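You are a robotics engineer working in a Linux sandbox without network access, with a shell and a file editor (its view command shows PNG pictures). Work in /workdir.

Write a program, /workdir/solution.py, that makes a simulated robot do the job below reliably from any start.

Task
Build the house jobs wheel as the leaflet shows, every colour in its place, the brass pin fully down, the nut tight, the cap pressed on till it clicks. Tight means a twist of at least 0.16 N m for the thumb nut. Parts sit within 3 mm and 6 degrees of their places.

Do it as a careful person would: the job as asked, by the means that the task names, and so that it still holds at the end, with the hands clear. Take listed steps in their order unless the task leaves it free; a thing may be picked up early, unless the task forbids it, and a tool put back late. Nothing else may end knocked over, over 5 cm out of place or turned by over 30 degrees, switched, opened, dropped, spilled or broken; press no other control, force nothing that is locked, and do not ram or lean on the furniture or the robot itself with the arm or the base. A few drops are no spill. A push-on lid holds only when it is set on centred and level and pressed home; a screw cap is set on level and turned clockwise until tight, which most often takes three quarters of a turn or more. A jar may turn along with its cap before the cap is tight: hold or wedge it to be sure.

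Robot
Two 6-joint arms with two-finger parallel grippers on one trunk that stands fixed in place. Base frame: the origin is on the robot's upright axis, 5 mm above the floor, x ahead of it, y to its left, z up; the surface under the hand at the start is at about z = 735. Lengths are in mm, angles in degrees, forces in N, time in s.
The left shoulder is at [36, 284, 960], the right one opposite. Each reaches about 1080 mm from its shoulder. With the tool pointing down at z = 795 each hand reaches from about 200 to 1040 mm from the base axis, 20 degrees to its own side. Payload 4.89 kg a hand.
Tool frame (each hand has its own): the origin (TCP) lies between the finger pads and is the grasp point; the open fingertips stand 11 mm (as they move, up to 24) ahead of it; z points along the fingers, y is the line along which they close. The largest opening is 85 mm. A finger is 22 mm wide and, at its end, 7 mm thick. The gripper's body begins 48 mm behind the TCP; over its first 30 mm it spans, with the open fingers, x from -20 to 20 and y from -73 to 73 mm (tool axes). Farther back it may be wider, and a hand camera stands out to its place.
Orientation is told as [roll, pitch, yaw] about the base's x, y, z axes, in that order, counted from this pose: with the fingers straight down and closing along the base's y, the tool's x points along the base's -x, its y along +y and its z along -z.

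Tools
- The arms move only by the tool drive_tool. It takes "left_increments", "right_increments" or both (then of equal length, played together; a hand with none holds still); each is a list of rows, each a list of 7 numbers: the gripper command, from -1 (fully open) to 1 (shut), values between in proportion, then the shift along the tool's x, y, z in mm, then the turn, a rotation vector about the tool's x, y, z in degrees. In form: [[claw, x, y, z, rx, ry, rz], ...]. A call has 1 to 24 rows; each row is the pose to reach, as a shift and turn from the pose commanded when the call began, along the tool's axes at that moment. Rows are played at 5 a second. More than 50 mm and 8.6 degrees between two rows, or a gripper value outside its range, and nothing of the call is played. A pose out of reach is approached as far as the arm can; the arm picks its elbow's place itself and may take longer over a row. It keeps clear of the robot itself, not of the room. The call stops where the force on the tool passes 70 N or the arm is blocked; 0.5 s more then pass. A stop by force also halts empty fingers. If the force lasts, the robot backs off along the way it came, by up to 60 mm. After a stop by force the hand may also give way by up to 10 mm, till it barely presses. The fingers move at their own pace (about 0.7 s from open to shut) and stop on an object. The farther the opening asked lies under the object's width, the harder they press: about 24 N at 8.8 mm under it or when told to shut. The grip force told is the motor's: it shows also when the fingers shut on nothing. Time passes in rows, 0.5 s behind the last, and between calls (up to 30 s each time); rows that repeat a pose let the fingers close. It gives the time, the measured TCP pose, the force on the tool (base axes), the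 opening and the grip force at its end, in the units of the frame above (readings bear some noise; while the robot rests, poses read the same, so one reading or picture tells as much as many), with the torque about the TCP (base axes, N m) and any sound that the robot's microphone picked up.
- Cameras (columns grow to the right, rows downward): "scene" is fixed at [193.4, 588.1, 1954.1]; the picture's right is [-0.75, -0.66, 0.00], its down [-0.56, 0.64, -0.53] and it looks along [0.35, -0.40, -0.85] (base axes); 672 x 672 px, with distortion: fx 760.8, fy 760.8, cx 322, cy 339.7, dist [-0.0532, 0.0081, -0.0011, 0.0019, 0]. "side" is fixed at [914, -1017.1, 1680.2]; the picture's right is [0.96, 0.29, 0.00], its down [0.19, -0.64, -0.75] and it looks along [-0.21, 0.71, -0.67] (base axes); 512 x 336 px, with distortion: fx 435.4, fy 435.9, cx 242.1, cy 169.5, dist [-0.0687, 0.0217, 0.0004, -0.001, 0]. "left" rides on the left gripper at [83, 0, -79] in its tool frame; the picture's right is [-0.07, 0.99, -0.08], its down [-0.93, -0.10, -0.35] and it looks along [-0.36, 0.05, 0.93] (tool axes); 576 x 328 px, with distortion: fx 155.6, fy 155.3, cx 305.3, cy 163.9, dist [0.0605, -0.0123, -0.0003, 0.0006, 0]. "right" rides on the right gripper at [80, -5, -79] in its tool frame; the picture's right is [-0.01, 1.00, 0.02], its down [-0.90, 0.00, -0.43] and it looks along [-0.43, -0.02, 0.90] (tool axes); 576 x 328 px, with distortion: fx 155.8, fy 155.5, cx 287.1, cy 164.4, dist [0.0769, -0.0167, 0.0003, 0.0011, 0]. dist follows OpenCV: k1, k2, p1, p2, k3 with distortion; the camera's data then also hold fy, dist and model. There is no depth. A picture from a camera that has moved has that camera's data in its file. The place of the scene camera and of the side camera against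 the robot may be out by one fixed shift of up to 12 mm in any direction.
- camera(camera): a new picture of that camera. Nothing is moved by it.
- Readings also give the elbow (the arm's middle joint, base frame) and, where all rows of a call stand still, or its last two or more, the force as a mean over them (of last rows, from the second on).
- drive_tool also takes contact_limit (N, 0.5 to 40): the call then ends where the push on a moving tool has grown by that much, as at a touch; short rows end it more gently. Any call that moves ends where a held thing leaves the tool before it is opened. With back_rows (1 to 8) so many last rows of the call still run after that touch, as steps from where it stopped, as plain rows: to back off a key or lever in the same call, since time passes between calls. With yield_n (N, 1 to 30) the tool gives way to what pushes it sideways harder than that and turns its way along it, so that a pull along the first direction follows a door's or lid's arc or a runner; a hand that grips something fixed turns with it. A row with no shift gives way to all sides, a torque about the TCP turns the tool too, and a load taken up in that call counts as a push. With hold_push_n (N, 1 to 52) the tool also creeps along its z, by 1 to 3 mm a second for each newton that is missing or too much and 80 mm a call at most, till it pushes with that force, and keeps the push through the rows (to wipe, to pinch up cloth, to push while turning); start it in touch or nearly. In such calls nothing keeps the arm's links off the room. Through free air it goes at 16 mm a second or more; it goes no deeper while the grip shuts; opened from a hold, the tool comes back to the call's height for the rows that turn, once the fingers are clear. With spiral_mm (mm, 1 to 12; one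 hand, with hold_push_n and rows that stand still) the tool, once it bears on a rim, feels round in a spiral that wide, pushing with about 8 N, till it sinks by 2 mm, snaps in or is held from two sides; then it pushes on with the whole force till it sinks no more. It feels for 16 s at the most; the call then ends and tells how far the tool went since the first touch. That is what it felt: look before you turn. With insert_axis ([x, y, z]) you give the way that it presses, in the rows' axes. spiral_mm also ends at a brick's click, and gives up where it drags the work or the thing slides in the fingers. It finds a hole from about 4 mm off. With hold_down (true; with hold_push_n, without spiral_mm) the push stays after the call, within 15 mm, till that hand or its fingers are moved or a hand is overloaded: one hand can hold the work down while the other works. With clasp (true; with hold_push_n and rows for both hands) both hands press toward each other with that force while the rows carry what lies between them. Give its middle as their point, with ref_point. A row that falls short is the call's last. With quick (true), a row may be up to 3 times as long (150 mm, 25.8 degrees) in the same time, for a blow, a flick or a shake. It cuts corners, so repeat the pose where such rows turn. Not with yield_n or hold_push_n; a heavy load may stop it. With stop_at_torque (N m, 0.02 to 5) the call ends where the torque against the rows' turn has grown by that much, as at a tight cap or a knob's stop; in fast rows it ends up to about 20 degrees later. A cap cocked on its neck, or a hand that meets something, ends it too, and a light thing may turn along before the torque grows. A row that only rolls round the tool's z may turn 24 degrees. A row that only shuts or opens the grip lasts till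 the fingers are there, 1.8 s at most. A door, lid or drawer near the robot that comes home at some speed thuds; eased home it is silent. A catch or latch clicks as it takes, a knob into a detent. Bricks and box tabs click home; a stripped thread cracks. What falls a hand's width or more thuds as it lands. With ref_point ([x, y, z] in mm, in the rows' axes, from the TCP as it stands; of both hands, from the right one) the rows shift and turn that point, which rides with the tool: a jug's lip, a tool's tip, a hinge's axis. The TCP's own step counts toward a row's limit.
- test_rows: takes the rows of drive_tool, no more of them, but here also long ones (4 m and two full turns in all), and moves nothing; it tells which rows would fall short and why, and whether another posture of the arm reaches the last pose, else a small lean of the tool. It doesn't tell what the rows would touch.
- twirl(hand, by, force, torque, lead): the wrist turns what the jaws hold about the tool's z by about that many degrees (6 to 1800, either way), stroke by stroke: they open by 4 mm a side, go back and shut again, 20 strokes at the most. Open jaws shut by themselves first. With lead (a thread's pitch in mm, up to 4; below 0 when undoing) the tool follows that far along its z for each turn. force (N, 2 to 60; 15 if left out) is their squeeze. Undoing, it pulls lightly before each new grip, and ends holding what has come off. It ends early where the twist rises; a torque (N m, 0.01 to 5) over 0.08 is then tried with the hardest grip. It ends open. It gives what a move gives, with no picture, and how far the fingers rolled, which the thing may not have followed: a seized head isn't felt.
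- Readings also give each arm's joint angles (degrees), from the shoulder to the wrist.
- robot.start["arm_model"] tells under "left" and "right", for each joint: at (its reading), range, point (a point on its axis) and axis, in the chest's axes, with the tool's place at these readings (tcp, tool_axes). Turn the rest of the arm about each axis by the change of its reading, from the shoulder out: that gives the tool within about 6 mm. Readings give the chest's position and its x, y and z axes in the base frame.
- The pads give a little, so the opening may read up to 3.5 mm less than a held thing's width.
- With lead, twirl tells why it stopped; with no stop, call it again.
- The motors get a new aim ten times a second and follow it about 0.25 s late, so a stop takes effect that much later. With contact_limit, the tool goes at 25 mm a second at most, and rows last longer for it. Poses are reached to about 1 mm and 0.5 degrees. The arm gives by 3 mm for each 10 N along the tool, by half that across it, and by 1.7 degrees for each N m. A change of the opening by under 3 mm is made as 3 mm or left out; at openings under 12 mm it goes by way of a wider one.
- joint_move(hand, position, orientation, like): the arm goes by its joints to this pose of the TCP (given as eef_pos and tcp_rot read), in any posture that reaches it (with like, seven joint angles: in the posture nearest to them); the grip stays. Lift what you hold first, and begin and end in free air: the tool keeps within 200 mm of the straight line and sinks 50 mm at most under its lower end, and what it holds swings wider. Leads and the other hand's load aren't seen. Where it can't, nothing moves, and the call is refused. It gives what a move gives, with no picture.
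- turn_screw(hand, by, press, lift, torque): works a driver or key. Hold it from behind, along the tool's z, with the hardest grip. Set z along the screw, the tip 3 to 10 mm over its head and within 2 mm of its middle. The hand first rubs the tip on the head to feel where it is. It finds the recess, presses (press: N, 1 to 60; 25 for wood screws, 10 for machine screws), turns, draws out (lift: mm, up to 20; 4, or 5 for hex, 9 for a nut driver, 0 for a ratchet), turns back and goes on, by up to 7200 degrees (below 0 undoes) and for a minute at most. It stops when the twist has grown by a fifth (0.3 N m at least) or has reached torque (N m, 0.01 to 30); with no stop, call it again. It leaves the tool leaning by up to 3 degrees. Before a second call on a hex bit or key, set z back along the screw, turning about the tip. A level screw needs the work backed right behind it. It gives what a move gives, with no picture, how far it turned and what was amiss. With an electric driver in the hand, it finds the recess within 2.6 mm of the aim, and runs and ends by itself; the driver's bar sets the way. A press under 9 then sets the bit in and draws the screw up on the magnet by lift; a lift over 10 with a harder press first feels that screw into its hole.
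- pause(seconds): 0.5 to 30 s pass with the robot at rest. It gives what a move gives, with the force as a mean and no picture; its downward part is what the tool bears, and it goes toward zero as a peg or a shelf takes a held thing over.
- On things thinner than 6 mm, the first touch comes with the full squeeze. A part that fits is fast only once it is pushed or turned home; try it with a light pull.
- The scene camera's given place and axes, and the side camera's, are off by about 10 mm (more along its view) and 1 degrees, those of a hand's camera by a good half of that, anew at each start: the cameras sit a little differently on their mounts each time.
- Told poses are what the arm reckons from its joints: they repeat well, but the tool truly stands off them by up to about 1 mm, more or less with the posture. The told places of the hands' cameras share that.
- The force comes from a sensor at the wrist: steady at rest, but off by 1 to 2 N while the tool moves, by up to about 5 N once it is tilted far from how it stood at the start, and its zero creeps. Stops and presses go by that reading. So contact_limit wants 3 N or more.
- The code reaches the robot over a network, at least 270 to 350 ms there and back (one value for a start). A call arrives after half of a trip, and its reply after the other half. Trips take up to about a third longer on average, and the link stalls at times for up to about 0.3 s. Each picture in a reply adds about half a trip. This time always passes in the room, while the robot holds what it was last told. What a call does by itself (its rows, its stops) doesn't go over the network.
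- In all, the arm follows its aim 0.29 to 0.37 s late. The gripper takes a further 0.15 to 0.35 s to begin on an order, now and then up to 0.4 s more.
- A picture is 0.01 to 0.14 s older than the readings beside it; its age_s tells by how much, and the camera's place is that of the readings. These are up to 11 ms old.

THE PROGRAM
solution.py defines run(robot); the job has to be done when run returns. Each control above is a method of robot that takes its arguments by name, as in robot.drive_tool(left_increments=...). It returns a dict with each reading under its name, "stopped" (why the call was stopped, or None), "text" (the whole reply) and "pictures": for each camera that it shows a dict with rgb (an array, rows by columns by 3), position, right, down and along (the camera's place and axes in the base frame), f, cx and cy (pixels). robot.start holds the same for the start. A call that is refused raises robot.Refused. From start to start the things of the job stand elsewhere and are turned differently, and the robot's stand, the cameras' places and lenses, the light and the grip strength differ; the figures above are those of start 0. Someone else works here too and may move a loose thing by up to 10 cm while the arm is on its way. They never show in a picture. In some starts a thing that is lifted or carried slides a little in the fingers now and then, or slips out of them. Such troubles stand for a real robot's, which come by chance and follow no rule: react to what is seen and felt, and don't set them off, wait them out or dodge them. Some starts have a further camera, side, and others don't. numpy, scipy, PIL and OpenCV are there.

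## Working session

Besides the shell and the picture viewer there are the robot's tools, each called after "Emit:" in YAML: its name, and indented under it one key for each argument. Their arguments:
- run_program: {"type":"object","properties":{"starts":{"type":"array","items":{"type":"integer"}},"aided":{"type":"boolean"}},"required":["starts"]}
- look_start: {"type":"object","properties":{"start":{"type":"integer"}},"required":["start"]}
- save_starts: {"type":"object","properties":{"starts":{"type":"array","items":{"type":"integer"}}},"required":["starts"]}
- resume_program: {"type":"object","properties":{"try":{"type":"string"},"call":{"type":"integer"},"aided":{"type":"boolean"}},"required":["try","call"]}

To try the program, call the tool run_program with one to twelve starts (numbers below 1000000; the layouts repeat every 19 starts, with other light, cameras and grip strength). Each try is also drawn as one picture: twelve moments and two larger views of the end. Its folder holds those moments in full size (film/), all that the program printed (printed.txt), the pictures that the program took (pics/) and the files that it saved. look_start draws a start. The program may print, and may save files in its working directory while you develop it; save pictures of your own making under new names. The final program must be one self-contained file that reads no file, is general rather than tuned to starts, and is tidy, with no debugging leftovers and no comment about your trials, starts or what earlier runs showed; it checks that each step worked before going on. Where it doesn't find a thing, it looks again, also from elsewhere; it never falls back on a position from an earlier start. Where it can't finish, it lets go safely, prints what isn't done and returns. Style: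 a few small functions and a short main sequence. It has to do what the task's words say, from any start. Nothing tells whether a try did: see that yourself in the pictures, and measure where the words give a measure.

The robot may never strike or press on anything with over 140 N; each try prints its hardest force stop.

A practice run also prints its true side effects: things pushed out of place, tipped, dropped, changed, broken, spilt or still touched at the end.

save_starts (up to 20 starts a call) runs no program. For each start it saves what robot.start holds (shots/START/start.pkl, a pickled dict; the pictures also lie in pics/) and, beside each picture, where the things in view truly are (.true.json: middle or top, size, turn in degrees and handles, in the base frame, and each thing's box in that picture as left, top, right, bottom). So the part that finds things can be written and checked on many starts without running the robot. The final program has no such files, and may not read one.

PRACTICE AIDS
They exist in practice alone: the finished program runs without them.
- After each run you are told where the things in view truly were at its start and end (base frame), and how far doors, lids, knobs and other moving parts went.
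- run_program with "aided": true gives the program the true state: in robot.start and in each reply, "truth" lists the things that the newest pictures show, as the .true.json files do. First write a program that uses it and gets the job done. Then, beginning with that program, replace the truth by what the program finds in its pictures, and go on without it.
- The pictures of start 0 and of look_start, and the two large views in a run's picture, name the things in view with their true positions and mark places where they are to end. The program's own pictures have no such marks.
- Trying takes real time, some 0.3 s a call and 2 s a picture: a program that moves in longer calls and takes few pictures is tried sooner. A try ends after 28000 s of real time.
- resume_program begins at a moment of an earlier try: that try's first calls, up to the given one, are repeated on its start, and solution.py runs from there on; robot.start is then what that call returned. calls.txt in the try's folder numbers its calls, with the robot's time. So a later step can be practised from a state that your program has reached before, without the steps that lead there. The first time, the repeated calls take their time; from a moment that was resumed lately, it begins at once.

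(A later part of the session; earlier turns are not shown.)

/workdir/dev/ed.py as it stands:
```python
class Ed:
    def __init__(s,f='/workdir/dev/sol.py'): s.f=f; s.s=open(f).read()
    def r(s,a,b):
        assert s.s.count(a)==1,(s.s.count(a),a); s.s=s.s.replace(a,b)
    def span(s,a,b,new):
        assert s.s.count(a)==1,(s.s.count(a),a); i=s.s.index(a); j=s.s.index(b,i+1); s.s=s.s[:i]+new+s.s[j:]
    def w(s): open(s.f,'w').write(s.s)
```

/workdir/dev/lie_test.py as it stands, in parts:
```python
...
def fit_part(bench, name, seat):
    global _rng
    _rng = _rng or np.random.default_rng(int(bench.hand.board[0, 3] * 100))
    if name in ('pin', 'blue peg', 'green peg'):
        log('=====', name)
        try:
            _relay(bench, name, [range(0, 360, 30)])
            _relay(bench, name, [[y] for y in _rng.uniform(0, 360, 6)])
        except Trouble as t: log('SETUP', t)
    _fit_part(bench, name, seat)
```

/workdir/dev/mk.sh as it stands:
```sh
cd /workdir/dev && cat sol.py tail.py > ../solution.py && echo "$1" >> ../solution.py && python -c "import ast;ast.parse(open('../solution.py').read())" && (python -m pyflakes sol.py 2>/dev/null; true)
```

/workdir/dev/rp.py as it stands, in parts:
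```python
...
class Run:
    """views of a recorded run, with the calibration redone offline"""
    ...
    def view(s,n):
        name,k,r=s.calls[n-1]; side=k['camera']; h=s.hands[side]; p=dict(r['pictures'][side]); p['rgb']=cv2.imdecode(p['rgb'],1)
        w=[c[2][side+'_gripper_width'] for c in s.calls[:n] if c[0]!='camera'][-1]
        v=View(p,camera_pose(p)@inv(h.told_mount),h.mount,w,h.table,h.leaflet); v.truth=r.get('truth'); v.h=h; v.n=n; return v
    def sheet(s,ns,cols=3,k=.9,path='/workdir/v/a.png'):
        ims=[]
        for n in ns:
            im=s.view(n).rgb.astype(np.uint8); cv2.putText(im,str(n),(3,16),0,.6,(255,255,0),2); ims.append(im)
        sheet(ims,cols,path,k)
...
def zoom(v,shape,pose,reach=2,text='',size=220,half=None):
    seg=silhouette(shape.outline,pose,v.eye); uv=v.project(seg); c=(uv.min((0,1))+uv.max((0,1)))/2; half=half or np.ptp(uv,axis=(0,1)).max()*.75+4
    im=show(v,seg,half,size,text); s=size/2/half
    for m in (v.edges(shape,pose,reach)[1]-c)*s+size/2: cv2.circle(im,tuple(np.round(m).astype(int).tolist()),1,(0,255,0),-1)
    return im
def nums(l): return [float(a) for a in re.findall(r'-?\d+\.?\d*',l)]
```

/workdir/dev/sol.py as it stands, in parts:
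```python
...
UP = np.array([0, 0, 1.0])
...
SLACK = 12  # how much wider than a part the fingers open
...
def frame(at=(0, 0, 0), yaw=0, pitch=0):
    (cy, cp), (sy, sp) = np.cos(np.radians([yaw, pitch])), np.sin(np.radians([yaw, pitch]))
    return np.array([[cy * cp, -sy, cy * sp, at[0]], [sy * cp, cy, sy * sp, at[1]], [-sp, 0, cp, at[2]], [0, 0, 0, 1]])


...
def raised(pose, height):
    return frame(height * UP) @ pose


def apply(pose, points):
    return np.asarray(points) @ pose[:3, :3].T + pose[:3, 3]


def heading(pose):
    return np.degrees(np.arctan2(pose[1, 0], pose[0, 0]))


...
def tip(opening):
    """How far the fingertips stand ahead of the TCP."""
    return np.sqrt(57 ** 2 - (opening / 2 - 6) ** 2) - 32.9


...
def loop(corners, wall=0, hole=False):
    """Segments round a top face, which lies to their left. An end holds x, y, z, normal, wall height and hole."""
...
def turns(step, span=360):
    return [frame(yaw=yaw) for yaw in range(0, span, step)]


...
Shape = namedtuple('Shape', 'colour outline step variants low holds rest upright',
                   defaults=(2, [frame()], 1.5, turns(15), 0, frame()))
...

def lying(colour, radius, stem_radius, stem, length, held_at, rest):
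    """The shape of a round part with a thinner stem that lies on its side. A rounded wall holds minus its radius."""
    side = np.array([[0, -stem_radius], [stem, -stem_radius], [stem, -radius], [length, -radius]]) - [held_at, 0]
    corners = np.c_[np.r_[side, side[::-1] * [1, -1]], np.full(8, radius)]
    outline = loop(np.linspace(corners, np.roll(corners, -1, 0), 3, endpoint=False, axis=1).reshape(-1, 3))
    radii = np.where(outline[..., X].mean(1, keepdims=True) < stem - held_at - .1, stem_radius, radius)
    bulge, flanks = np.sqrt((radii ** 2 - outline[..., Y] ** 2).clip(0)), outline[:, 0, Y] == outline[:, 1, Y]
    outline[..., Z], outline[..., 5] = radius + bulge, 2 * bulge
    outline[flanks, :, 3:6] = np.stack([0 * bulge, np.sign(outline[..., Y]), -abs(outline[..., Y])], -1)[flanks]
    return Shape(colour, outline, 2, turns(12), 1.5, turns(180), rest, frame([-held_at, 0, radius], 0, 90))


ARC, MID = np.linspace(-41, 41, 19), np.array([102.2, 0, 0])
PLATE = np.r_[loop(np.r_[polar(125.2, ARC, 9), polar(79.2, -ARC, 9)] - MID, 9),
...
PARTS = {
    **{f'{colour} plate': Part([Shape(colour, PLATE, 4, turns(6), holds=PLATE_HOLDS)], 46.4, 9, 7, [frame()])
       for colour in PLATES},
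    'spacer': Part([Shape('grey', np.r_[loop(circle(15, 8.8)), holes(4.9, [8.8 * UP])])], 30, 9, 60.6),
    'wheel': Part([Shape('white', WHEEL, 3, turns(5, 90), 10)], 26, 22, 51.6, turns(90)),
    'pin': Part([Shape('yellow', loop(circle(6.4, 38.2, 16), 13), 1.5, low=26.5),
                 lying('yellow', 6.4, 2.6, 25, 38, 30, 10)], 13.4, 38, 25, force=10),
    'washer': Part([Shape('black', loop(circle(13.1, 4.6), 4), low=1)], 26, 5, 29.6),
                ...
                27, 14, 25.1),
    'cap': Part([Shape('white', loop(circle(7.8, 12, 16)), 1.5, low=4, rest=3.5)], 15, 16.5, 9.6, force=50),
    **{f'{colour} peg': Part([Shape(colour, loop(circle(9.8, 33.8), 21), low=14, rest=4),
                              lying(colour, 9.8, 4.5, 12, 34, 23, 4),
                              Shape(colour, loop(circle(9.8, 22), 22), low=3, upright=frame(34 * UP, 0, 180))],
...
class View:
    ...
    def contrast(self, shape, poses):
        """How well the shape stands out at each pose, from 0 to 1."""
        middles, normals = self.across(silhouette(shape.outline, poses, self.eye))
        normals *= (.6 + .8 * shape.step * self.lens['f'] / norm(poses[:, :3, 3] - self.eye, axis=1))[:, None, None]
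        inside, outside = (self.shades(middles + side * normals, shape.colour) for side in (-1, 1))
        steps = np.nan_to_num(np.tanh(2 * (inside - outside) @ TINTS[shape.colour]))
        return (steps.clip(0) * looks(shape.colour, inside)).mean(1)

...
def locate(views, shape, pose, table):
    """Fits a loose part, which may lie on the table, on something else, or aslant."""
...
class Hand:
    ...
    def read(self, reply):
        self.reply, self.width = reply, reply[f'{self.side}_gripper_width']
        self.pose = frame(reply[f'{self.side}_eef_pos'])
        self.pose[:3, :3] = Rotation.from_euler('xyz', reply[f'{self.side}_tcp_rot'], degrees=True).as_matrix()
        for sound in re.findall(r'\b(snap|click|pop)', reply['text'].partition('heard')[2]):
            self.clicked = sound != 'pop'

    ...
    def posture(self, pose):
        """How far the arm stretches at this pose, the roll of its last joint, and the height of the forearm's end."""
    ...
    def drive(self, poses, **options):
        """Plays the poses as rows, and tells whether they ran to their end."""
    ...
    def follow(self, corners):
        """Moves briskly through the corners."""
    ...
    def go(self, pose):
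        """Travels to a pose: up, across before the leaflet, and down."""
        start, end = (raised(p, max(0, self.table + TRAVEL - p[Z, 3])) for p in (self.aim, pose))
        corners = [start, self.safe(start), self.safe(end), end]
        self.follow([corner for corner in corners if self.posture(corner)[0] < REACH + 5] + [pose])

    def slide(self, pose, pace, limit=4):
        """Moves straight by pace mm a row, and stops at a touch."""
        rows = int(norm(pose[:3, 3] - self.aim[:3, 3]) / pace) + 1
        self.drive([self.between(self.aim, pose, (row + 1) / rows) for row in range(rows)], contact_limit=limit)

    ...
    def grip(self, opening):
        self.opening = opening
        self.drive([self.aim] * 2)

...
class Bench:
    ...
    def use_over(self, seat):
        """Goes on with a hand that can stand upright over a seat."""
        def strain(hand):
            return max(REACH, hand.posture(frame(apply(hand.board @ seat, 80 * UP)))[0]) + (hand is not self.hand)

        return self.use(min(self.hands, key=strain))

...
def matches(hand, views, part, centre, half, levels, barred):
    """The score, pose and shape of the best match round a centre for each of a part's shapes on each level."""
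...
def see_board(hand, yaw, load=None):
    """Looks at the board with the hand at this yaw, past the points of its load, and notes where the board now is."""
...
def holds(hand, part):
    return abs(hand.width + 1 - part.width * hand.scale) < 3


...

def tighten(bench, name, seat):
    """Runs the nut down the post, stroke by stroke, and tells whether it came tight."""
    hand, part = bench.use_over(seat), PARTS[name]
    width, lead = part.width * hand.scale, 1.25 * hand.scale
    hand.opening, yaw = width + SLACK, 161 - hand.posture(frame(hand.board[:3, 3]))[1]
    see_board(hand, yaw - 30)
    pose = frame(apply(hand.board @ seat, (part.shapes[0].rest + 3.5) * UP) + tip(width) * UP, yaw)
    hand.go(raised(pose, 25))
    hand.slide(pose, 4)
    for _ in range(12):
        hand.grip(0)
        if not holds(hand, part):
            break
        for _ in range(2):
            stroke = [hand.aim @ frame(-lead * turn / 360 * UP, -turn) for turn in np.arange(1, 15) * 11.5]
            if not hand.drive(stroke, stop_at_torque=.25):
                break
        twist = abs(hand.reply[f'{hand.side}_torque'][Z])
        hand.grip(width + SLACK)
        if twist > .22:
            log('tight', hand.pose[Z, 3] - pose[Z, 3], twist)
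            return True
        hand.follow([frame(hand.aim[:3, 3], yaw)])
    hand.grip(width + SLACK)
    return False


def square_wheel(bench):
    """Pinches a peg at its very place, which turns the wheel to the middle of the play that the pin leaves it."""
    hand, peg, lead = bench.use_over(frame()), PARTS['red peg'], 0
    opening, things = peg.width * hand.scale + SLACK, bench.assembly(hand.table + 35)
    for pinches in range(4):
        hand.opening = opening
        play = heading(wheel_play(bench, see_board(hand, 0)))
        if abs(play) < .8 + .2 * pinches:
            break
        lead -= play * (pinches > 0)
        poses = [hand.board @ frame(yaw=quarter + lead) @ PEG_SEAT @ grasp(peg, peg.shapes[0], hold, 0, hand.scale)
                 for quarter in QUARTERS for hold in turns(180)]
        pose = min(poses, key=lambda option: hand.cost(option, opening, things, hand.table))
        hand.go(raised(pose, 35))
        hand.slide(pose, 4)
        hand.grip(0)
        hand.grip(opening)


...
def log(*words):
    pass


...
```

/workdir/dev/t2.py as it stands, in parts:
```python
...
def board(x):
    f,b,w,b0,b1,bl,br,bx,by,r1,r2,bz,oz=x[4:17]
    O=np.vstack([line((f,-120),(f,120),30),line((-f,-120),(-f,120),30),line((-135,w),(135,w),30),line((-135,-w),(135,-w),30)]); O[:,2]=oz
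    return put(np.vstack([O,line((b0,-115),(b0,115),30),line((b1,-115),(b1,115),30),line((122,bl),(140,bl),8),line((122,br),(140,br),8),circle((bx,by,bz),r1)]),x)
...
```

View /workdir/v/a.png

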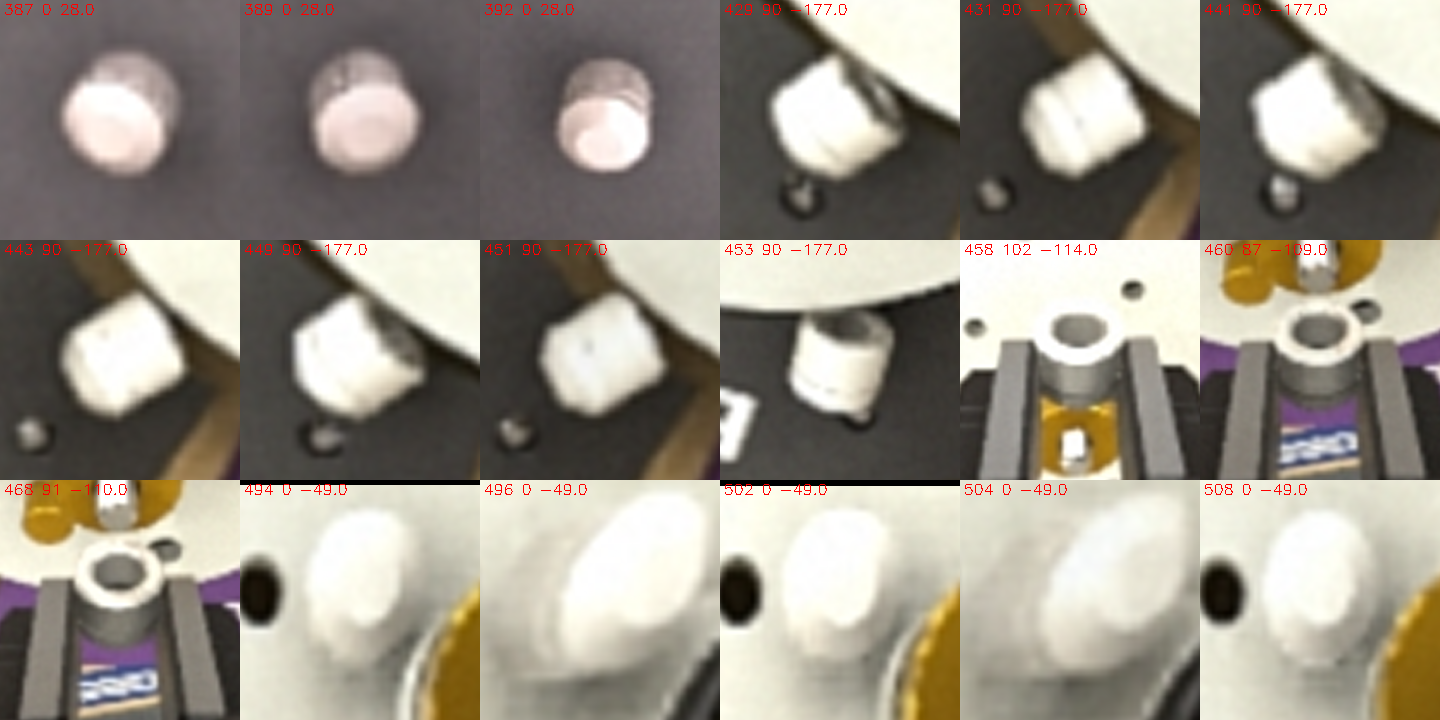

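```bash
cd /workdir/dev; cp sol.py sol_v7.py; cat > e64.py <<'E'
from ed import Ed
e=Ed()
e.span('def lying(','ARC, MID =','''def lying(colour, profile, held_at, rest):
    """The shape of a round part on its side, from its radii along its length. A rounded wall holds minus its radius."""
    side, radius = np.multiply(profile, [1, -1]) - [held_at, 0], np.max(profile, 0)[1]
    corners = np.c_[np.r_[side, side[::-1] * [1, -1]], np.full(2 * len(side), radius)]
    outline = loop(np.linspace(corners, np.roll(corners, -1, 0), 3, endpoint=False, axis=1).reshape(-1, 3))
    along, across = outline[..., X], outline[..., Y]
    flanks, radii = along[:, 0] != along[:, 1], (side[:, Y] * (along[..., None] == side[:, X])).min(-1)
    bulge = np.sqrt((radii ** 2 - across ** 2).clip(0)) * ~flanks[:, None]
    outline[..., Z], outline[..., 5] = radius + bulge, 2 * bulge
    outline[flanks, :, 3:6] = np.stack([0 * across, np.sign(across), -abs(across)], -1)[flanks]
    return Shape(colour, outline, 2, turns(12), 1.5, turns(180), rest, frame([-held_at, 0, radius], 0, 90))


''')
e.r("lying('yellow', 6.4, 2.6, 25, 38, 30, 10)","lying('yellow', [(0, 2.6), (25, 2.6), (25, 6.4), (38, 6.4)], 30, 10)")
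e.r("lying(colour, 9.8, 4.5, 12, 34, 23, 4)","lying(colour, [(0, 4.5), (12, 4.5), (12, 9.8), (34, 9.8)], 23, 4)")
e.r("low=4, rest=3.5)], 15,","low=4, rest=3.5),\n                 lying('white', [(0, 7.8), (12, 7.8), (15.7, 5)], 10, 3.5)], 15,")
e.span('def tighten(','def square_wheel','''def screw(hand, pace, torque):
    """Turns the held nut down its thread by pace degrees a row, and tells whether it ran freely."""
    stroke = [hand.aim @ frame(-1.25 * hand.scale * turn / 360 * UP, -turn) for turn in np.arange(1, 15) * pace]
    return hand.drive(stroke, stop_at_torque=torque)


def tighten(bench, name, seat):
    """Runs the nut down the post, stroke by stroke, and tells whether it came tight."""
    hand, part = bench.use_over(seat), PARTS[name]
    width, yaw = part.width * hand.scale, 161 - hand.posture(frame(hand.board[:3, 3]))[1]
    hand.opening = width + SLACK
    see_board(hand, yaw - 30)
    pose = frame(apply(hand.board @ seat, (part.shapes[0].rest + 3.5) * UP) + tip(width) * UP, yaw)
    hand.go(raised(pose, 25))
    hand.slide(pose, 4)
    for _ in range(16):
        hand.grip(0)
        gripped = holds(hand, part)
        if gripped and not (screw(hand, 11.5, .2) and screw(hand, 11.5, .2)) and hand.twist < .25:
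            screw(hand, .6, .29 - hand.twist)
        tight = gripped and hand.twist > .21
        log('stroke', hand.pose[Z, 3] - pose[Z, 3], hand.twist)
        hand.grip(width + SLACK)
        if tight or not gripped:
            break
        hand.follow([frame(hand.aim[:3, 3], yaw)])
    return tight


''')
e.r('''        self.reply, self.width = reply, reply[f'{self.side}_gripper_width']
''','''        self.reply, self.width, self.twist = reply, reply[f'{self.side}_gripper_width'], -reply[f'{self.side}_torque'][Z]
''')
e.w()
E
python e64.py; cat > t72.py <<'E'
from rp import *
import sol_v7
for p in('pin','red peg'): print(abs(sol_v7.PARTS[p].shapes[1].outline-PARTS[p].shapes[1].outline).max())
r=Run('023_start100'); part=PARTS['cap']; ims=[]
print(type(r.calls[0][2]['right_torque']),type(r.calls[0][2]['right_torque'][2]))
for n,spot in ((389,[935,-218,731]),(431,[670,-9,755]),(443,[670,-9,755]),(451,[670,-9,755])):
    views=[r.view(n-2),r.view(n)]; h=views[0].h; print(views[0].lens['f'])
    for near,g,s in matches(h,views,part,np.array(spot),12,(0,) if n<400 else (22,),[]):
        p,sh=locate(views,s,g,h.table)
        ims+=[zoom(v,s,p,2,'%d %.2f/%.2f %.0f'%(n,near,sh,heading(p)),240,22) for v in views]
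        if s is part.shapes[1]:
            for t in turns(90):
                q,sq=locate(views,s,p@frame([-2,0,0])@t@frame([2,0,0]),h.table); print(n,'%.0f'%heading(q),'%.2f'%sq,np.mean([v.contrast(s,q[None]) for v in views]).round(2))
sheet(ims,4,'/workdir/v/a.png',1)
E
OMP_NUM_THREADS=1 python t72.py
```

```text
0.0
0.0
<class 'list'> <class 'float'>
169.2
389 11 0.83 0.91
389 96 0.67 0.88
389 -169 0.50 0.66
389 -56 0.67 0.85
194.2
431 -88 0.89 0.89
431 5 0.72 0.71
431 92 0.78 0.78
431 -176 0.72 0.78
194.2
443 -88 0.89 0.89
443 3 0.72 0.78
443 90 0.78 0.8
443 -176 0.83 0.86
194.2
451 -88 0.89 0.92
451 6 0.67 0.8
451 91 0.78 0.8
451 -175 0.72 0.82
```

View /workdir/v/a.png

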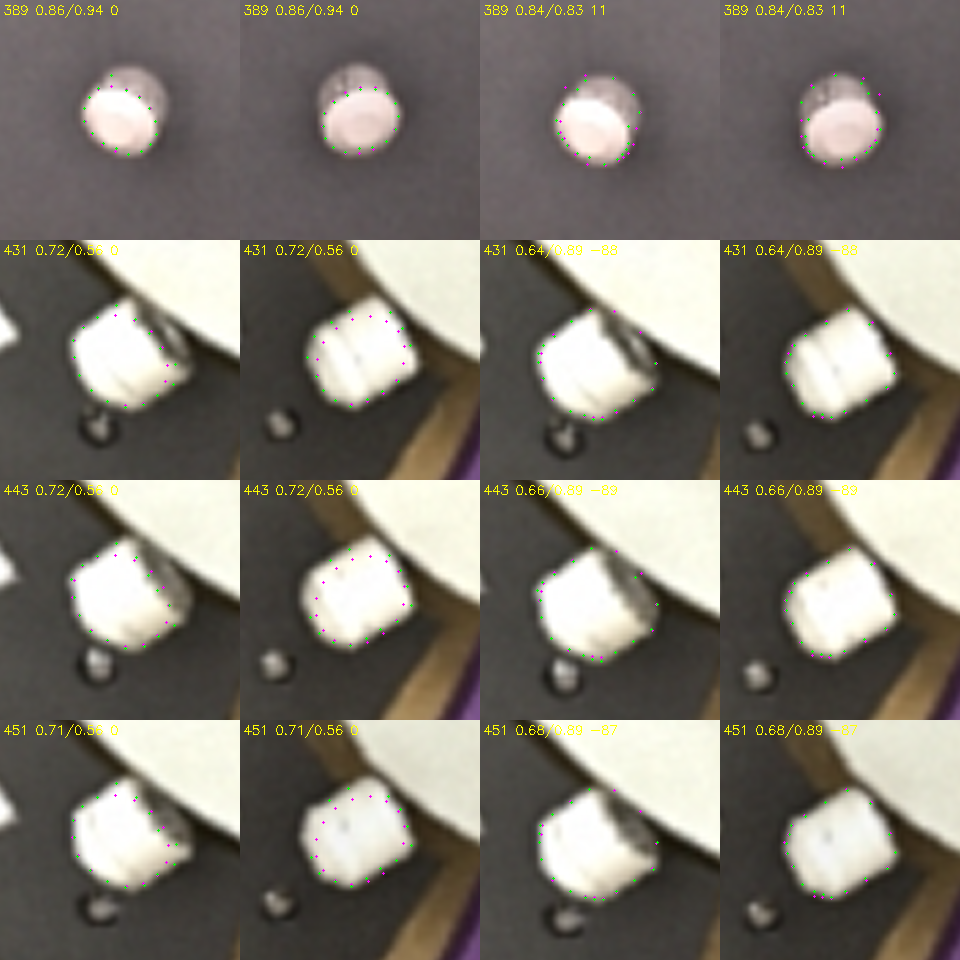

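```bash
cd /workdir/dev; cat > t73.py <<'E'
from rp import *
import os,sys
part=PARTS['cap']; out=[]
for d in sorted(sum((glob.glob('/workdir/runs/'+g) for g in sys.argv[1:]),[])):
    d=os.path.basename(d); r=Run(d)
    for l in [l for l in r.log if ' seek cap' in l][:1]:
        x=nums(l); n=int(x[0]); views=[r.view(n-2),r.view(n)]; h=views[0].h; res=[]
        for near,g,s in matches(h,views,part,np.array(x[3:6]),30,(0,),[]):
            p,sh=locate(views,s,g,h.table); res+=[near,sh]
        out.append((round(res[0]*res[1]/max(res[2]*res[3],.01),2),d[-11:],np.round(res,2).tolist()))
for o in sorted(out)[:14]: print(o)
print(len(out),sorted(o[2][1] for o in out))
E
OMP_NUM_THREADS=1 python t73.py '015*' '016*' '019*' '022*' '023*'
```

```text
(np.float64(0.89), '23_start105', [0.84, 0.88, 0.87, 0.94])
(np.float64(0.92), '019_start65', [0.85, 0.75, 0.78, 0.89])
(np.float64(0.96), '015_start18', [0.86, 0.75, 0.87, 0.78])
(np.float64(0.96), '019_start55', [0.86, 0.75, 0.87, 0.78])
(np.float64(0.98), '019_start61', [0.85, 0.75, 0.84, 0.78])
(np.float64(0.98), '019_start67', [0.85, 0.88, 0.86, 0.89])
(np.float64(0.99), '23_start109', [0.85, 0.81, 0.84, 0.83])
(np.float64(1.04), '019_start60', [0.84, 1.0, 0.86, 0.94])
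(np.float64(1.06), '016_start48', [0.86, 0.94, 0.81, 0.94])
(np.float64(1.15), '022_start68', [0.85, 0.94, 0.84, 0.83])
(np.float64(1.17), '016_start41', [0.84, 1.0, 0.76, 0.94])
(np.float64(1.2), '019_start64', [0.86, 1.0, 0.86, 0.83])
(np.float64(1.2), '23_start103', [0.86, 0.94, 0.86, 0.78])
(np.float64(1.22), '23_start100', [0.86, 0.94, 0.79, 0.83])
45 [0.75, 0.75, 0.75, 0.75, 0.75, 0.81, 0.81, 0.88, 0.88, 0.88, 0.88, 0.94, 0.94, 0.94, 0.94, 0.94, 0.94, 0.94, 0.94, 0.94, 0.94, 0.94, 0.94, 0.94, 0.94, 0.94, 1.0, 1.0, 1.0, 1.0, 1.0, 1.0, 1.0, 1.0, 1.0, 1.0, 1.0, 1.0, 1.0, 1.0, 1.0, 1.0, 1.0, 1.0, 1.0]
```

```bash
cd /workdir/dev; cat > e65.py <<'E'
from ed import Ed
e=Ed()
e.r('''    """The shape and the pose that fit a part near a spot best, or None."""
    fits = []
''','''    """The shape and the pose that fit a part near a spot best, or None. An untouched part most likely stands upright."""
    fits, odds = [], 3 if len(levels) == 1 else 1.25
''')
e.r("score * share * (1 + .15 * shape.upright[Z, Z])","score * share * odds ** shape.upright[Z, Z]")
e.r("(15.7, 5)], 10, 3.5)","(15.7, 5)], 11, 3.5)")
e.w()
E
python e65.py; sed -e "s/('pin', 'blue peg', 'green peg')/('cap',)/" -e "/range(0, 360, 30)/d" -e "s/uniform(0, 360, 6)/uniform(0, 360, 12)/" lie_test.py > cap_test.py; sh mk.sh; cat cap_test.py >> ../solution.py; tail -12 ../solution.py
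```

```text
        pick(hand, part, shape, pose, views, grip, [])
        set_down(bench, hand.board @ seat @ inv(shape.upright) @ grip)
        log('LAID', heading(hand.board @ seat @ inv(part.shapes[1].upright)))
def fit_part(bench, name, seat):
    global _rng
    _rng = _rng or np.random.default_rng(int(bench.hand.board[0, 3] * 100))
    if name in ('cap',):
        log('=====', name)
        try:
            _relay(bench, name, [[y] for y in _rng.uniform(0, 360, 12)])
        except Trouble as t: log('SETUP', t)
    _fit_part(bench, name, seat)
```

Emit:
run_program:
  starts: [101,112,113,114,115,116]
  aided: true

```text
start 101: the program ran to its end; ended at 894 s after 425 calls; force stops 0; side effects: none; picture: runs/024_start101/film.png
truly, at the start (base frame, mm): jobs board middle [657.0, -5.0, 773.0], turned -103.0 degrees; alarms plate middle [906.0, 279.0, 743.0], turned 135.0 degrees; bins plate middle [456.0, 271.0, 743.0], turned -73.0 degrees; hob plate middle [707.0, 281.0, 743.0], turned 103.0 degrees; dishes plate middle [547.0, 290.0, 743.0], turned 115.0 degrees; spacer middle [366.0, -208.0, 743.0], turned -41.0 degrees; rota wheel middle [754.0, -312.0, 749.0], turned 178.0 degrees; washer middle [462.0, -335.0, 741.0], turned 173.0 degrees; room peg middle [510.0, -217.0, 754.0], turned 144.0 degrees; room peg middle [654.0, -455.0, 754.0], turned -176.0 degrees; room peg middle [907.0, -318.0, 754.0], turned -174.0 degrees; room peg middle [449.0, 123.0, 754.0], turned 32.0 degrees; stop pin middle [614.0, -198.0, 756.0], turned 92.0 degrees; thumb nut middle [894.0, -429.0, 745.0], turned 101.0 degrees; end cap middle [414.0, -275.0, 745.0], turned 27.0 degrees; peg holder middle [599.0, -355.0, 747.0], turned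 -109.0 degrees
truly, at the end (base frame, mm): jobs board middle [657.0, -4.0, 773.0], turned -103.0 degrees; alarms plate middle [728.0, -21.0, 756.0], turned -103.0 degrees; bins plate middle [624.0, -86.0, 756.0], turned 167.0 degrees; hob plate middle [559.0, 18.0, 756.0], turned 78.0 degrees; dishes plate middle [662.0, 83.0, 756.0], turned -13.0 degrees; spacer middle [644.0, -1.0, 756.0], turned -25.0 degrees; rota wheel middle [643.0, -1.0, 770.0], turned 166.0 degrees; washer middle [643.0, -1.0, 783.0], turned -157.0 degrees; room peg middle [694.0, -13.0, 772.0], turned 147.0 degrees; room peg middle [632.0, -52.0, 772.0], turned -130.0 degrees; room peg middle [593.0, 12.0, 773.0], turned -140.0 degrees; room peg middle [656.0, 50.0, 772.0], turned 17.0 degrees; stop pin middle [661.0, -30.0, 762.0], turned 97.0 degrees; thumb nut middle [643.0, -1.0, 793.0], turned 110.0 degrees; end cap middle [643.0, -1.0, 807.0], turned 58.0 degrees; peg holder middle [599.0, -355.0, 747.0], turned -109.0 degrees
real 933 clock 893.9 troubles 0 drops 0 spirals 0 snap 1

start 112: the program ran to its end; ended at 1657 s after 690 calls; force stops 0; side effects: none; picture: runs/024_start112/film.png
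truly, at the start (base frame, mm): jobs board middle [663.0, 20.0, 772.0], turned -98.0 degrees; dishes plate middle [665.0, 242.0, 742.0], turned -61.0 degrees; bins plate middle [929.0, 381.0, 742.0], turned -179.0 degrees; hob plate middle [765.0, 322.0, 742.0], turned -105.0 degrees; alarms plate middle [536.0, 382.0, 742.0], turned -77.0 degrees; spacer middle [476.0, -338.0, 742.0], turned 178.0 degrees; rota wheel middle [756.0, -212.0, 748.0], turned -138.0 degrees; washer middle [925.0, -287.0, 740.0], turned 71.0 degrees; room peg middle [701.0, -479.0, 753.0], turned 100.0 degrees; room peg middle [476.0, -290.0, 753.0], turned -22.0 degrees; room peg middle [870.0, -384.0, 753.0], turned 58.0 degrees; room peg middle [561.0, -358.0, 753.0], turned -21.0 degrees; stop pin middle [945.0, -370.0, 755.0], turned -117.0 degrees; thumb nut middle [973.0, -235.0, 744.0], turned 51.0 degrees; end cap middle [682.0, -435.0, 745.0], turned 173.0 degrees; peg holder middle [630.0, -297.0, 746.0], turned -51.0 degrees
truly, at the end (base frame, mm): jobs board middle [663.0, 21.0, 772.0], turned -98.0 degrees; dishes plate middle [733.0, 11.0, 755.0], turned -98.0 degrees; bins plate middle [638.0, -62.0, 755.0], turned 172.0 degrees; hob plate middle [565.0, 35.0, 755.0], turned 82.0 degrees; alarms plate middle [661.0, 107.0, 755.0], turned -8.0 degrees; spacer middle [649.0, 23.0, 755.0], turned 174.0 degrees; rota wheel middle [649.0, 23.0, 769.0], turned -99.0 degrees; washer middle [649.0, 23.0, 782.0], turned 90.0 degrees; room peg middle [701.0, -479.0, 753.0], turned 100.0 degrees; room peg middle [476.0, -290.0, 753.0], turned -22.0 degrees; room peg middle [870.0, -384.0, 753.0], turned 58.0 degrees; room peg middle [561.0, -358.0, 753.0], turned -21.0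 degrees; stop pin middle [669.0, -4.0, 761.0], turned -169.0 degrees; thumb nut middle [649.0, 23.0, 791.0], turned 53.0 degrees; end cap middle [652.0, -434.0, 745.0], turned -77.0 degrees; peg holder middle [630.0, -297.0, 746.0], turned -51.0 degrees
Not done: cap, blue peg, green peg, yellow peg, red peg (the cap could not be fitted).
real 2045 clock 1656.5 troubles 10 drops 0 spirals 1 snap 0

start 113: the program ran to its end; ended at 983 s after 498 calls; force stops 0; side effects: none; picture: runs/024_start113/film.png
truly, at the start (base frame, mm): jobs board middle [634.0, 95.0, 780.0], turned -101.0 degrees; dishes plate middle [697.0, 340.0, 749.0], turned -87.0 degrees; bins plate middle [421.0, 357.0, 749.0], turned 64.0 degrees; hob plate middle [545.0, 388.0, 749.0], turned 96.0 degrees; alarms plate middle [776.0, 367.0, 749.0], turned 80.0 degrees; spacer middle [741.0, -353.0, 749.0], turned -178.0 degrees; rota wheel middle [713.0, -205.0, 755.0], turned -72.0 degrees; washer middle [620.0, -348.0, 747.0], turned -135.0 degrees; room peg middle [392.0, -113.0, 761.0], turned 69.0 degrees; room peg middle [453.0, -276.0, 761.0], turned -78.0 degrees; room peg middle [595.0, -292.0, 761.0], turned -65.0 degrees; room peg middle [481.0, -166.0, 761.0], turned -43.0 degrees; stop pin middle [393.0, -2.0, 763.0], turned 118.0 degrees; thumb nut middle [622.0, -393.0, 752.0], turned 173.0 degrees; end cap middle [791.0, -274.0, 752.0], turned -134.0 degrees; peg holder middle [540.0, -213.0, 754.0], turned -91.0 degrees
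truly, at the end (base frame, mm): jobs board middle [634.0, 95.0, 780.0], turned -101.0 degrees; dishes plate middle [704.0, 82.0, 762.0], turned -100.0 degrees; bins plate middle [604.0, 14.0, 762.0], turned 170.0 degrees; hob plate middle [535.0, 114.0, 762.0], turned 80.0 degrees; alarms plate middle [636.0, 182.0, 762.0], turned -10.0 degrees; spacer middle [620.0, 98.0, 762.0], turned -144.0 degrees; rota wheel middle [620.0, 98.0, 777.0], turned -11.0 degrees; washer middle [619.0, 98.0, 789.0], turned -56.0 degrees; room peg middle [392.0, -113.0, 761.0], turned 69.0 degrees; room peg middle [453.0, -276.0, 761.0], turned -78.0 degrees; room peg middle [595.0, -292.0, 761.0], turned -65.0 degrees; room peg middle [481.0, -166.0, 761.0], turned -43.0 degrees; stop pin middle [638.0, 70.0, 768.0], turned 32.0 degrees; thumb nut middle [620.0, 98.0, 799.0], turned -102.0 degrees; end cap middle [791.0, -274.0, 752.0], turned -134.0 degrees; peg holder middle [540.0, -213.0, 754.0], turned -91.0 degrees
Not done: nut, cap, blue peg, green peg, yellow peg, red peg (the nut was not found).
real 966 clock 982.9 troubles 0 drops 0 spirals 0 snap 0

start 114: the program ran to its end; ended at 1289 s after 549 calls; force stops 0; side effects: none; picture: runs/024_start114/film.png
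truly, at the start (base frame, mm): jobs board middle [678.0, 78.0, 770.0], turned -93.0 degrees; dishes plate middle [443.0, 299.0, 739.0], turned -14.0 degrees; bins plate middle [707.0, 303.0, 739.0], turned 90.0 degrees; hob plate middle [606.0, 320.0, 739.0], turned -57.0 degrees; alarms plate middle [846.0, 365.0, 739.0], turned 82.0 degrees; spacer middle [800.0, -404.0, 739.0], turned -133.0 degrees; rota wheel middle [731.0, -203.0, 745.0], turned -67.0 degrees; washer middle [412.0, -228.0, 737.0], turned -10.0 degrees; room peg middle [739.0, -440.0, 751.0], turned 155.0 degrees; room peg middle [808.0, -320.0, 751.0], turned 13.0 degrees; room peg middle [512.0, -233.0, 751.0], turned -98.0 degrees; room peg middle [472.0, -52.0, 751.0], turned 7.0 degrees; stop pin middle [751.0, -341.0, 753.0], turned -9.0 degrees; thumb nut middle [570.0, -451.0, 741.0], turned -104.0 degrees; end cap middle [917.0, -341.0, 742.0], turned 11.0 degrees; peg holder middle [602.0, -276.0, 743.0], turned -74.0 degrees
truly, at the end (base frame, mm): jobs board middle [676.0, 77.0, 770.0], turned -93.0 degrees; dishes plate middle [749.0, 74.0, 752.0], turned -93.0 degrees; bins plate middle [658.0, -9.0, 752.0], turned 177.0 degrees; hob plate middle [576.0, 82.0, 752.0], turned 87.0 degrees; alarms plate middle [666.0, 164.0, 752.0], turned -3.0 degrees; spacer middle [662.0, 78.0, 752.0], turned -85.0 degrees; rota wheel middle [662.0, 78.0, 767.0], turned -2.0 degrees; washer middle [663.0, 77.0, 780.0], turned 5.0 degrees; room peg middle [739.0, -440.0, 751.0], turned 155.0 degrees; room peg middle [808.0, -320.0, 751.0], turned 13.0 degrees; room peg middle [512.0, -233.0, 751.0], turned -98.0 degrees; room peg middle [472.0, -52.0, 751.0], turned 7.0 degrees; stop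 pin middle [685.0, 53.0, 758.0], turned -44.0 degrees; thumb nut middle [662.0, 77.0, 789.0], turned -142.0 degrees; end cap middle [679.0, 86.0, 771.0], turned 98.0 degrees; peg holder middle [602.0, -276.0, 743.0], turned -74.0 degrees
Not done: cap, blue peg, green peg, yellow peg, red peg (the cap could not be fitted).
real 1872 clock 1288.6 troubles 10 drops 0 spirals 1 snap 0

start 115: the program ran to its end; ended at 1132 s after 516 calls; force stops 0; side effects: none; picture: runs/024_start115/film.png
truly, at the start (base frame, mm): jobs board middle [672.0, 25.0, 778.0], turned 79.0 degrees; alarms plate middle [948.0, 396.0, 745.0], turned 66.0 degrees; bins plate middle [845.0, 274.0, 745.0], turned -82.0 degrees; hob plate middle [533.0, 273.0, 745.0], turned -173.0 degrees; dishes plate middle [745.0, 341.0, 745.0], turned -94.0 degrees; spacer middle [917.0, -254.0, 745.0], turned 147.0 degrees; rota wheel middle [786.0, -226.0, 752.0], turned -65.0 degrees; washer middle [593.0, -422.0, 743.0], turned -163.0 degrees; room peg middle [1018.0, -299.0, 758.0], turned -178.0 degrees; room peg middle [906.0, -363.0, 758.0], turned 99.0 degrees; room peg middle [519.0, -352.0, 758.0], turned -174.0 degrees; room peg middle [727.0, -409.0, 758.0], turned 62.0 degrees; stop pin middle [527.0, -206.0, 760.0], turned -43.0 degrees; thumb nut middle [784.0, -433.0, 748.0], turned -110.0 degrees; end cap middle [788.0, -342.0, 748.0], turned -145.0 degrees; peg holder middle [624.0, -269.0, 750.0], turned -97.0 degrees
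truly, at the end (base frame, mm): jobs board middle [585.0, 53.0, 778.0], turned 79.0 degrees; alarms plate middle [509.0, 68.0, 759.0], turned 79.0 degrees; bins plate middle [618.0, 142.0, 759.0], turned -11.0 degrees; hob plate middle [692.0, 32.0, 759.0], turned -101.0 degrees; dishes plate middle [582.0, -42.0, 759.0], turned 169.0 degrees; spacer middle [600.0, 50.0, 759.0], turned -177.0 degrees; rota wheel middle [600.0, 50.0, 775.0], turned -11.0 degrees; washer middle [600.0, 50.0, 789.0], turned -167.0 degrees; room peg middle [545.0, 61.0, 777.0], turned -144.0 degrees; room peg middle [611.0, 105.0, 777.0], turned 134.0 degrees; room peg middle [656.0, 39.0, 777.0], turned -142.0 degrees; room peg middle [589.0, -6.0, 777.0], turned 109.0 degrees; stop pin middle [581.0, 80.0, 766.0], turned 177.0 degrees; thumb nut middle [600.0, 50.0, 799.0], turned 56.0 degrees; end cap middle [600.0, 50.0, 815.0], turned 159.0 degrees; peg holder middle [624.0, -269.0, 750.0], turned -97.0 degrees
real 1164 clock 1131.7 troubles 1 drops 0 spirals 1 snap 1

start 116: the program ran to its end; ended at 1118 s after 545 calls; force stops 0; side effects: none; picture: runs/024_start116/film.png
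truly, at the start (base frame, mm): jobs board middle [685.0, -27.0, 779.0], turned -77.0 degrees; dishes plate middle [734.0, 252.0, 747.0], turned -84.0 degrees; bins plate middle [622.0, 220.0, 747.0], turned -92.0 degrees; hob plate middle [838.0, 328.0, 747.0], turned -97.0 degrees; alarms plate middle [449.0, 109.0, 747.0], turned -167.0 degrees; spacer middle [899.0, -393.0, 747.0], turned -82.0 degrees; rota wheel middle [773.0, -302.0, 753.0], turned -80.0 degrees; washer middle [682.0, -474.0, 745.0], turned -169.0 degrees; room peg middle [417.0, -285.0, 759.0], turned 11.0 degrees; room peg middle [415.0, -97.0, 759.0], turned 173.0 degrees; room peg middle [811.0, -411.0, 759.0], turned 17.0 degrees; room peg middle [768.0, -464.0, 759.0], turned 161.0 degrees; stop pin middle [645.0, -368.0, 761.0], turned -29.0 degrees; thumb nut middle [450.0, -153.0, 750.0], turned 129.0 degrees; end cap middle [634.0, -278.0, 750.0], turned -48.0 degrees; peg holder middle [529.0, -354.0, 751.0], turned -89.0 degrees
truly, at the end (base frame, mm): jobs board middle [683.0, -27.0, 779.0], turned -77.0 degrees; dishes plate middle [755.0, -10.0, 761.0], turned -77.0 degrees; bins plate middle [688.0, -116.0, 761.0], turned -167.0 degrees; hob plate middle [582.0, -50.0, 761.0], turned 103.0 degrees; alarms plate middle [649.0, 56.0, 761.0], turned 13.0 degrees; spacer middle [668.0, -30.0, 761.0], turned -49.0 degrees; rota wheel middle [668.0, -30.0, 776.0], turned -77.0 degrees; washer middle [669.0, -30.0, 789.0], turned -127.0 degrees; room peg middle [417.0, -285.0, 759.0], turned 11.0 degrees; room peg middle [415.0, -97.0, 759.0], turned 173.0 degrees; room peg middle [811.0, -411.0, 759.0], turned 17.0 degrees; room peg middle [768.0, -464.0, 759.0], turned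 161.0 degrees; stop pin middle [698.0, -48.0, 767.0], turned -46.0 degrees; thumb nut middle [669.0, -30.0, 799.0], turned 98.0 degrees; end cap middle [634.0, -278.0, 750.0], turned -48.0 degrees; peg holder middle [529.0, -354.0, 751.0], turned -89.0 degrees
Not done: nut, cap, blue peg, green peg, yellow peg, red peg (the nut was not found).
real 1163 clock 1117.3 troubles 1 drops 1 spirals 0 snap 0
```

```bash
cd /workdir; for s in 101 112 113 114 115 116; do echo "== $s"; grep -E "stop_a|stroke" runs/024_start$s/log.txt | awk '/stop_a/{f=1} f' | head -9 | sed -e 's/: the torque grew by the amount asked//' | cut -c1-130; done
```

```text
== 101
 294   626     > r stop_a=0.2 [643.2, -1.4, 815.1] F [-0.3, 0.3, -0.1] Tz -0.31 w 24.40 stopped in row 8
 294   626 stroke -5.35 0.31
== 112
 311   688     > r stop_a=0.2 [649.3, 22.7, 810.4] F [0.4, 0.1, 0.3] Tz -0.23 w 24.10 stopped in row 10
 312   690     > r stop_a=0.05999999999999997 [649.3, 22.7, 810.4] F [0.5, 0.1, -0.3] Tz 0.00 w 24.10 stopped in row 3
 312   690 stroke -8.27 -0.00
 317   704     > r stop_a=0.2 [649.5, 22.5, 810.5] F [0.1, 0.8, 0.0] Tz -0.27 w 24.10 stopped in row 3
 317   704 stroke -8.17 0.27
== 113
 299   642     > r stop_a=0.2 [619.9, 97.2, 819.8] F [-0.1, 0.4, -0.2] Tz -0.24 w 24.10 stopped in row 7
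 300   643     > r stop_a=0.04999999999999999 [619.9, 97.3, 819.8] F [-0.6, 0.0, -0.2] Tz -0.04 w 24.10 stopped in row 3
 300   643 stroke -7.04 0.04
 305   656     > r stop_a=0.2 [619.9, 97.4, 819.9] F [0.3, 0.8, -0.4] Tz -0.22 w 24.10 stopped in row 2
 306   657     > r stop_a=0.06999999999999998 [619.8, 97.4, 819.9] F [-0.2, 0.0, -0.4] Tz -0.01 w 24.10 stopped in row 3
 306   657 stroke -6.94 0.01
 310   664     > r stop_a=0.2 [619.7, 97.4, 819.8] F [-0.2, 0.1, -0.3] Tz -0.10 w 24.50 stopped in row 2
 311   665     > r stop_a=0.18999999999999997 [619.7, 97.4, 819.9] F [-0.4, 0.2, -0.2] Tz 0.01 w 24.50 stopped in row 4
 311   665 stroke -6.94 -0.01
== 114
 358   770     > r stop_a=0.2 [663.4, 77.6, 808.3] F [0.6, 0.8, 0.3] Tz -0.28 w 24.50 stopped in row 9
 358   770 stroke -8.84 0.28
== 115
 326   715     > r stop_a=0.2 [600.2, 50.7, 820.0] F [-0.8, -1.4, 0.2] Tz -0.24 w 26.00 stopped in row 14
 327   716     > r stop_a=0.04999999999999999 [600.2, 50.7, 820.0] F [-1.4, -0.3, -0.2] Tz -0.05 w 26.50 stopped in row 4
 327   716 stroke -7.40 0.05
 331   727     > r stop_a=0.2 [600.3, 50.9, 820.1] F [-1.6, -0.8, -0.1] Tz -0.17 w 28.00 stopped in row 2
 332   731 stroke -7.20 -0.03
 336   738     > r stop_a=0.2 [600.3, 50.9, 820.3] F [-1.4, -0.4, 0.1] Tz -0.25 w 26.50 stopped in row 3
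 336   738 stroke -7.10 0.25
== 116
 352   772     > r stop_a=0.2 [668.8, -29.6, 818.9] F [-0.1, -0.2, -0.5] Tz 0.04 w 25.20 stopped in row 14
 353   776 stroke -7.78 -0.29
 358   793     > r stop_a=0.2 [668.7, -29.8, 818.9] F [-0.7, -0.1, 0.2] Tz -0.21 w 25.20 stopped in row 3
 359   794     > r stop_a=0.07999999999999999 [668.8, -29.8, 818.9] F [-0.3, 0.1, 0.0] Tz 0.01 w 25.20 stopped in row 3
 359   794 stroke -7.78 -0.01
 363   801     > r stop_a=0.2 [668.7, -29.9, 819.0] F [-0.1, -0.4, -0.1] Tz 0.06 w 25.50 stopped in row 3
 364   802     > r stop_a=0.35 [668.7, -29.9, 819.1] F [0.0, -0.1, -0.5] Tz -0.01 w 25.50 stopped in row 3
 364   802 stroke -7.58 0.01
 368   810     > r stop_a=0.2 [668.8, -29.9, 819.2] F [0.0, -0.1, -0.4] Tz 0.06 w 25.50 stopped in row 3
```

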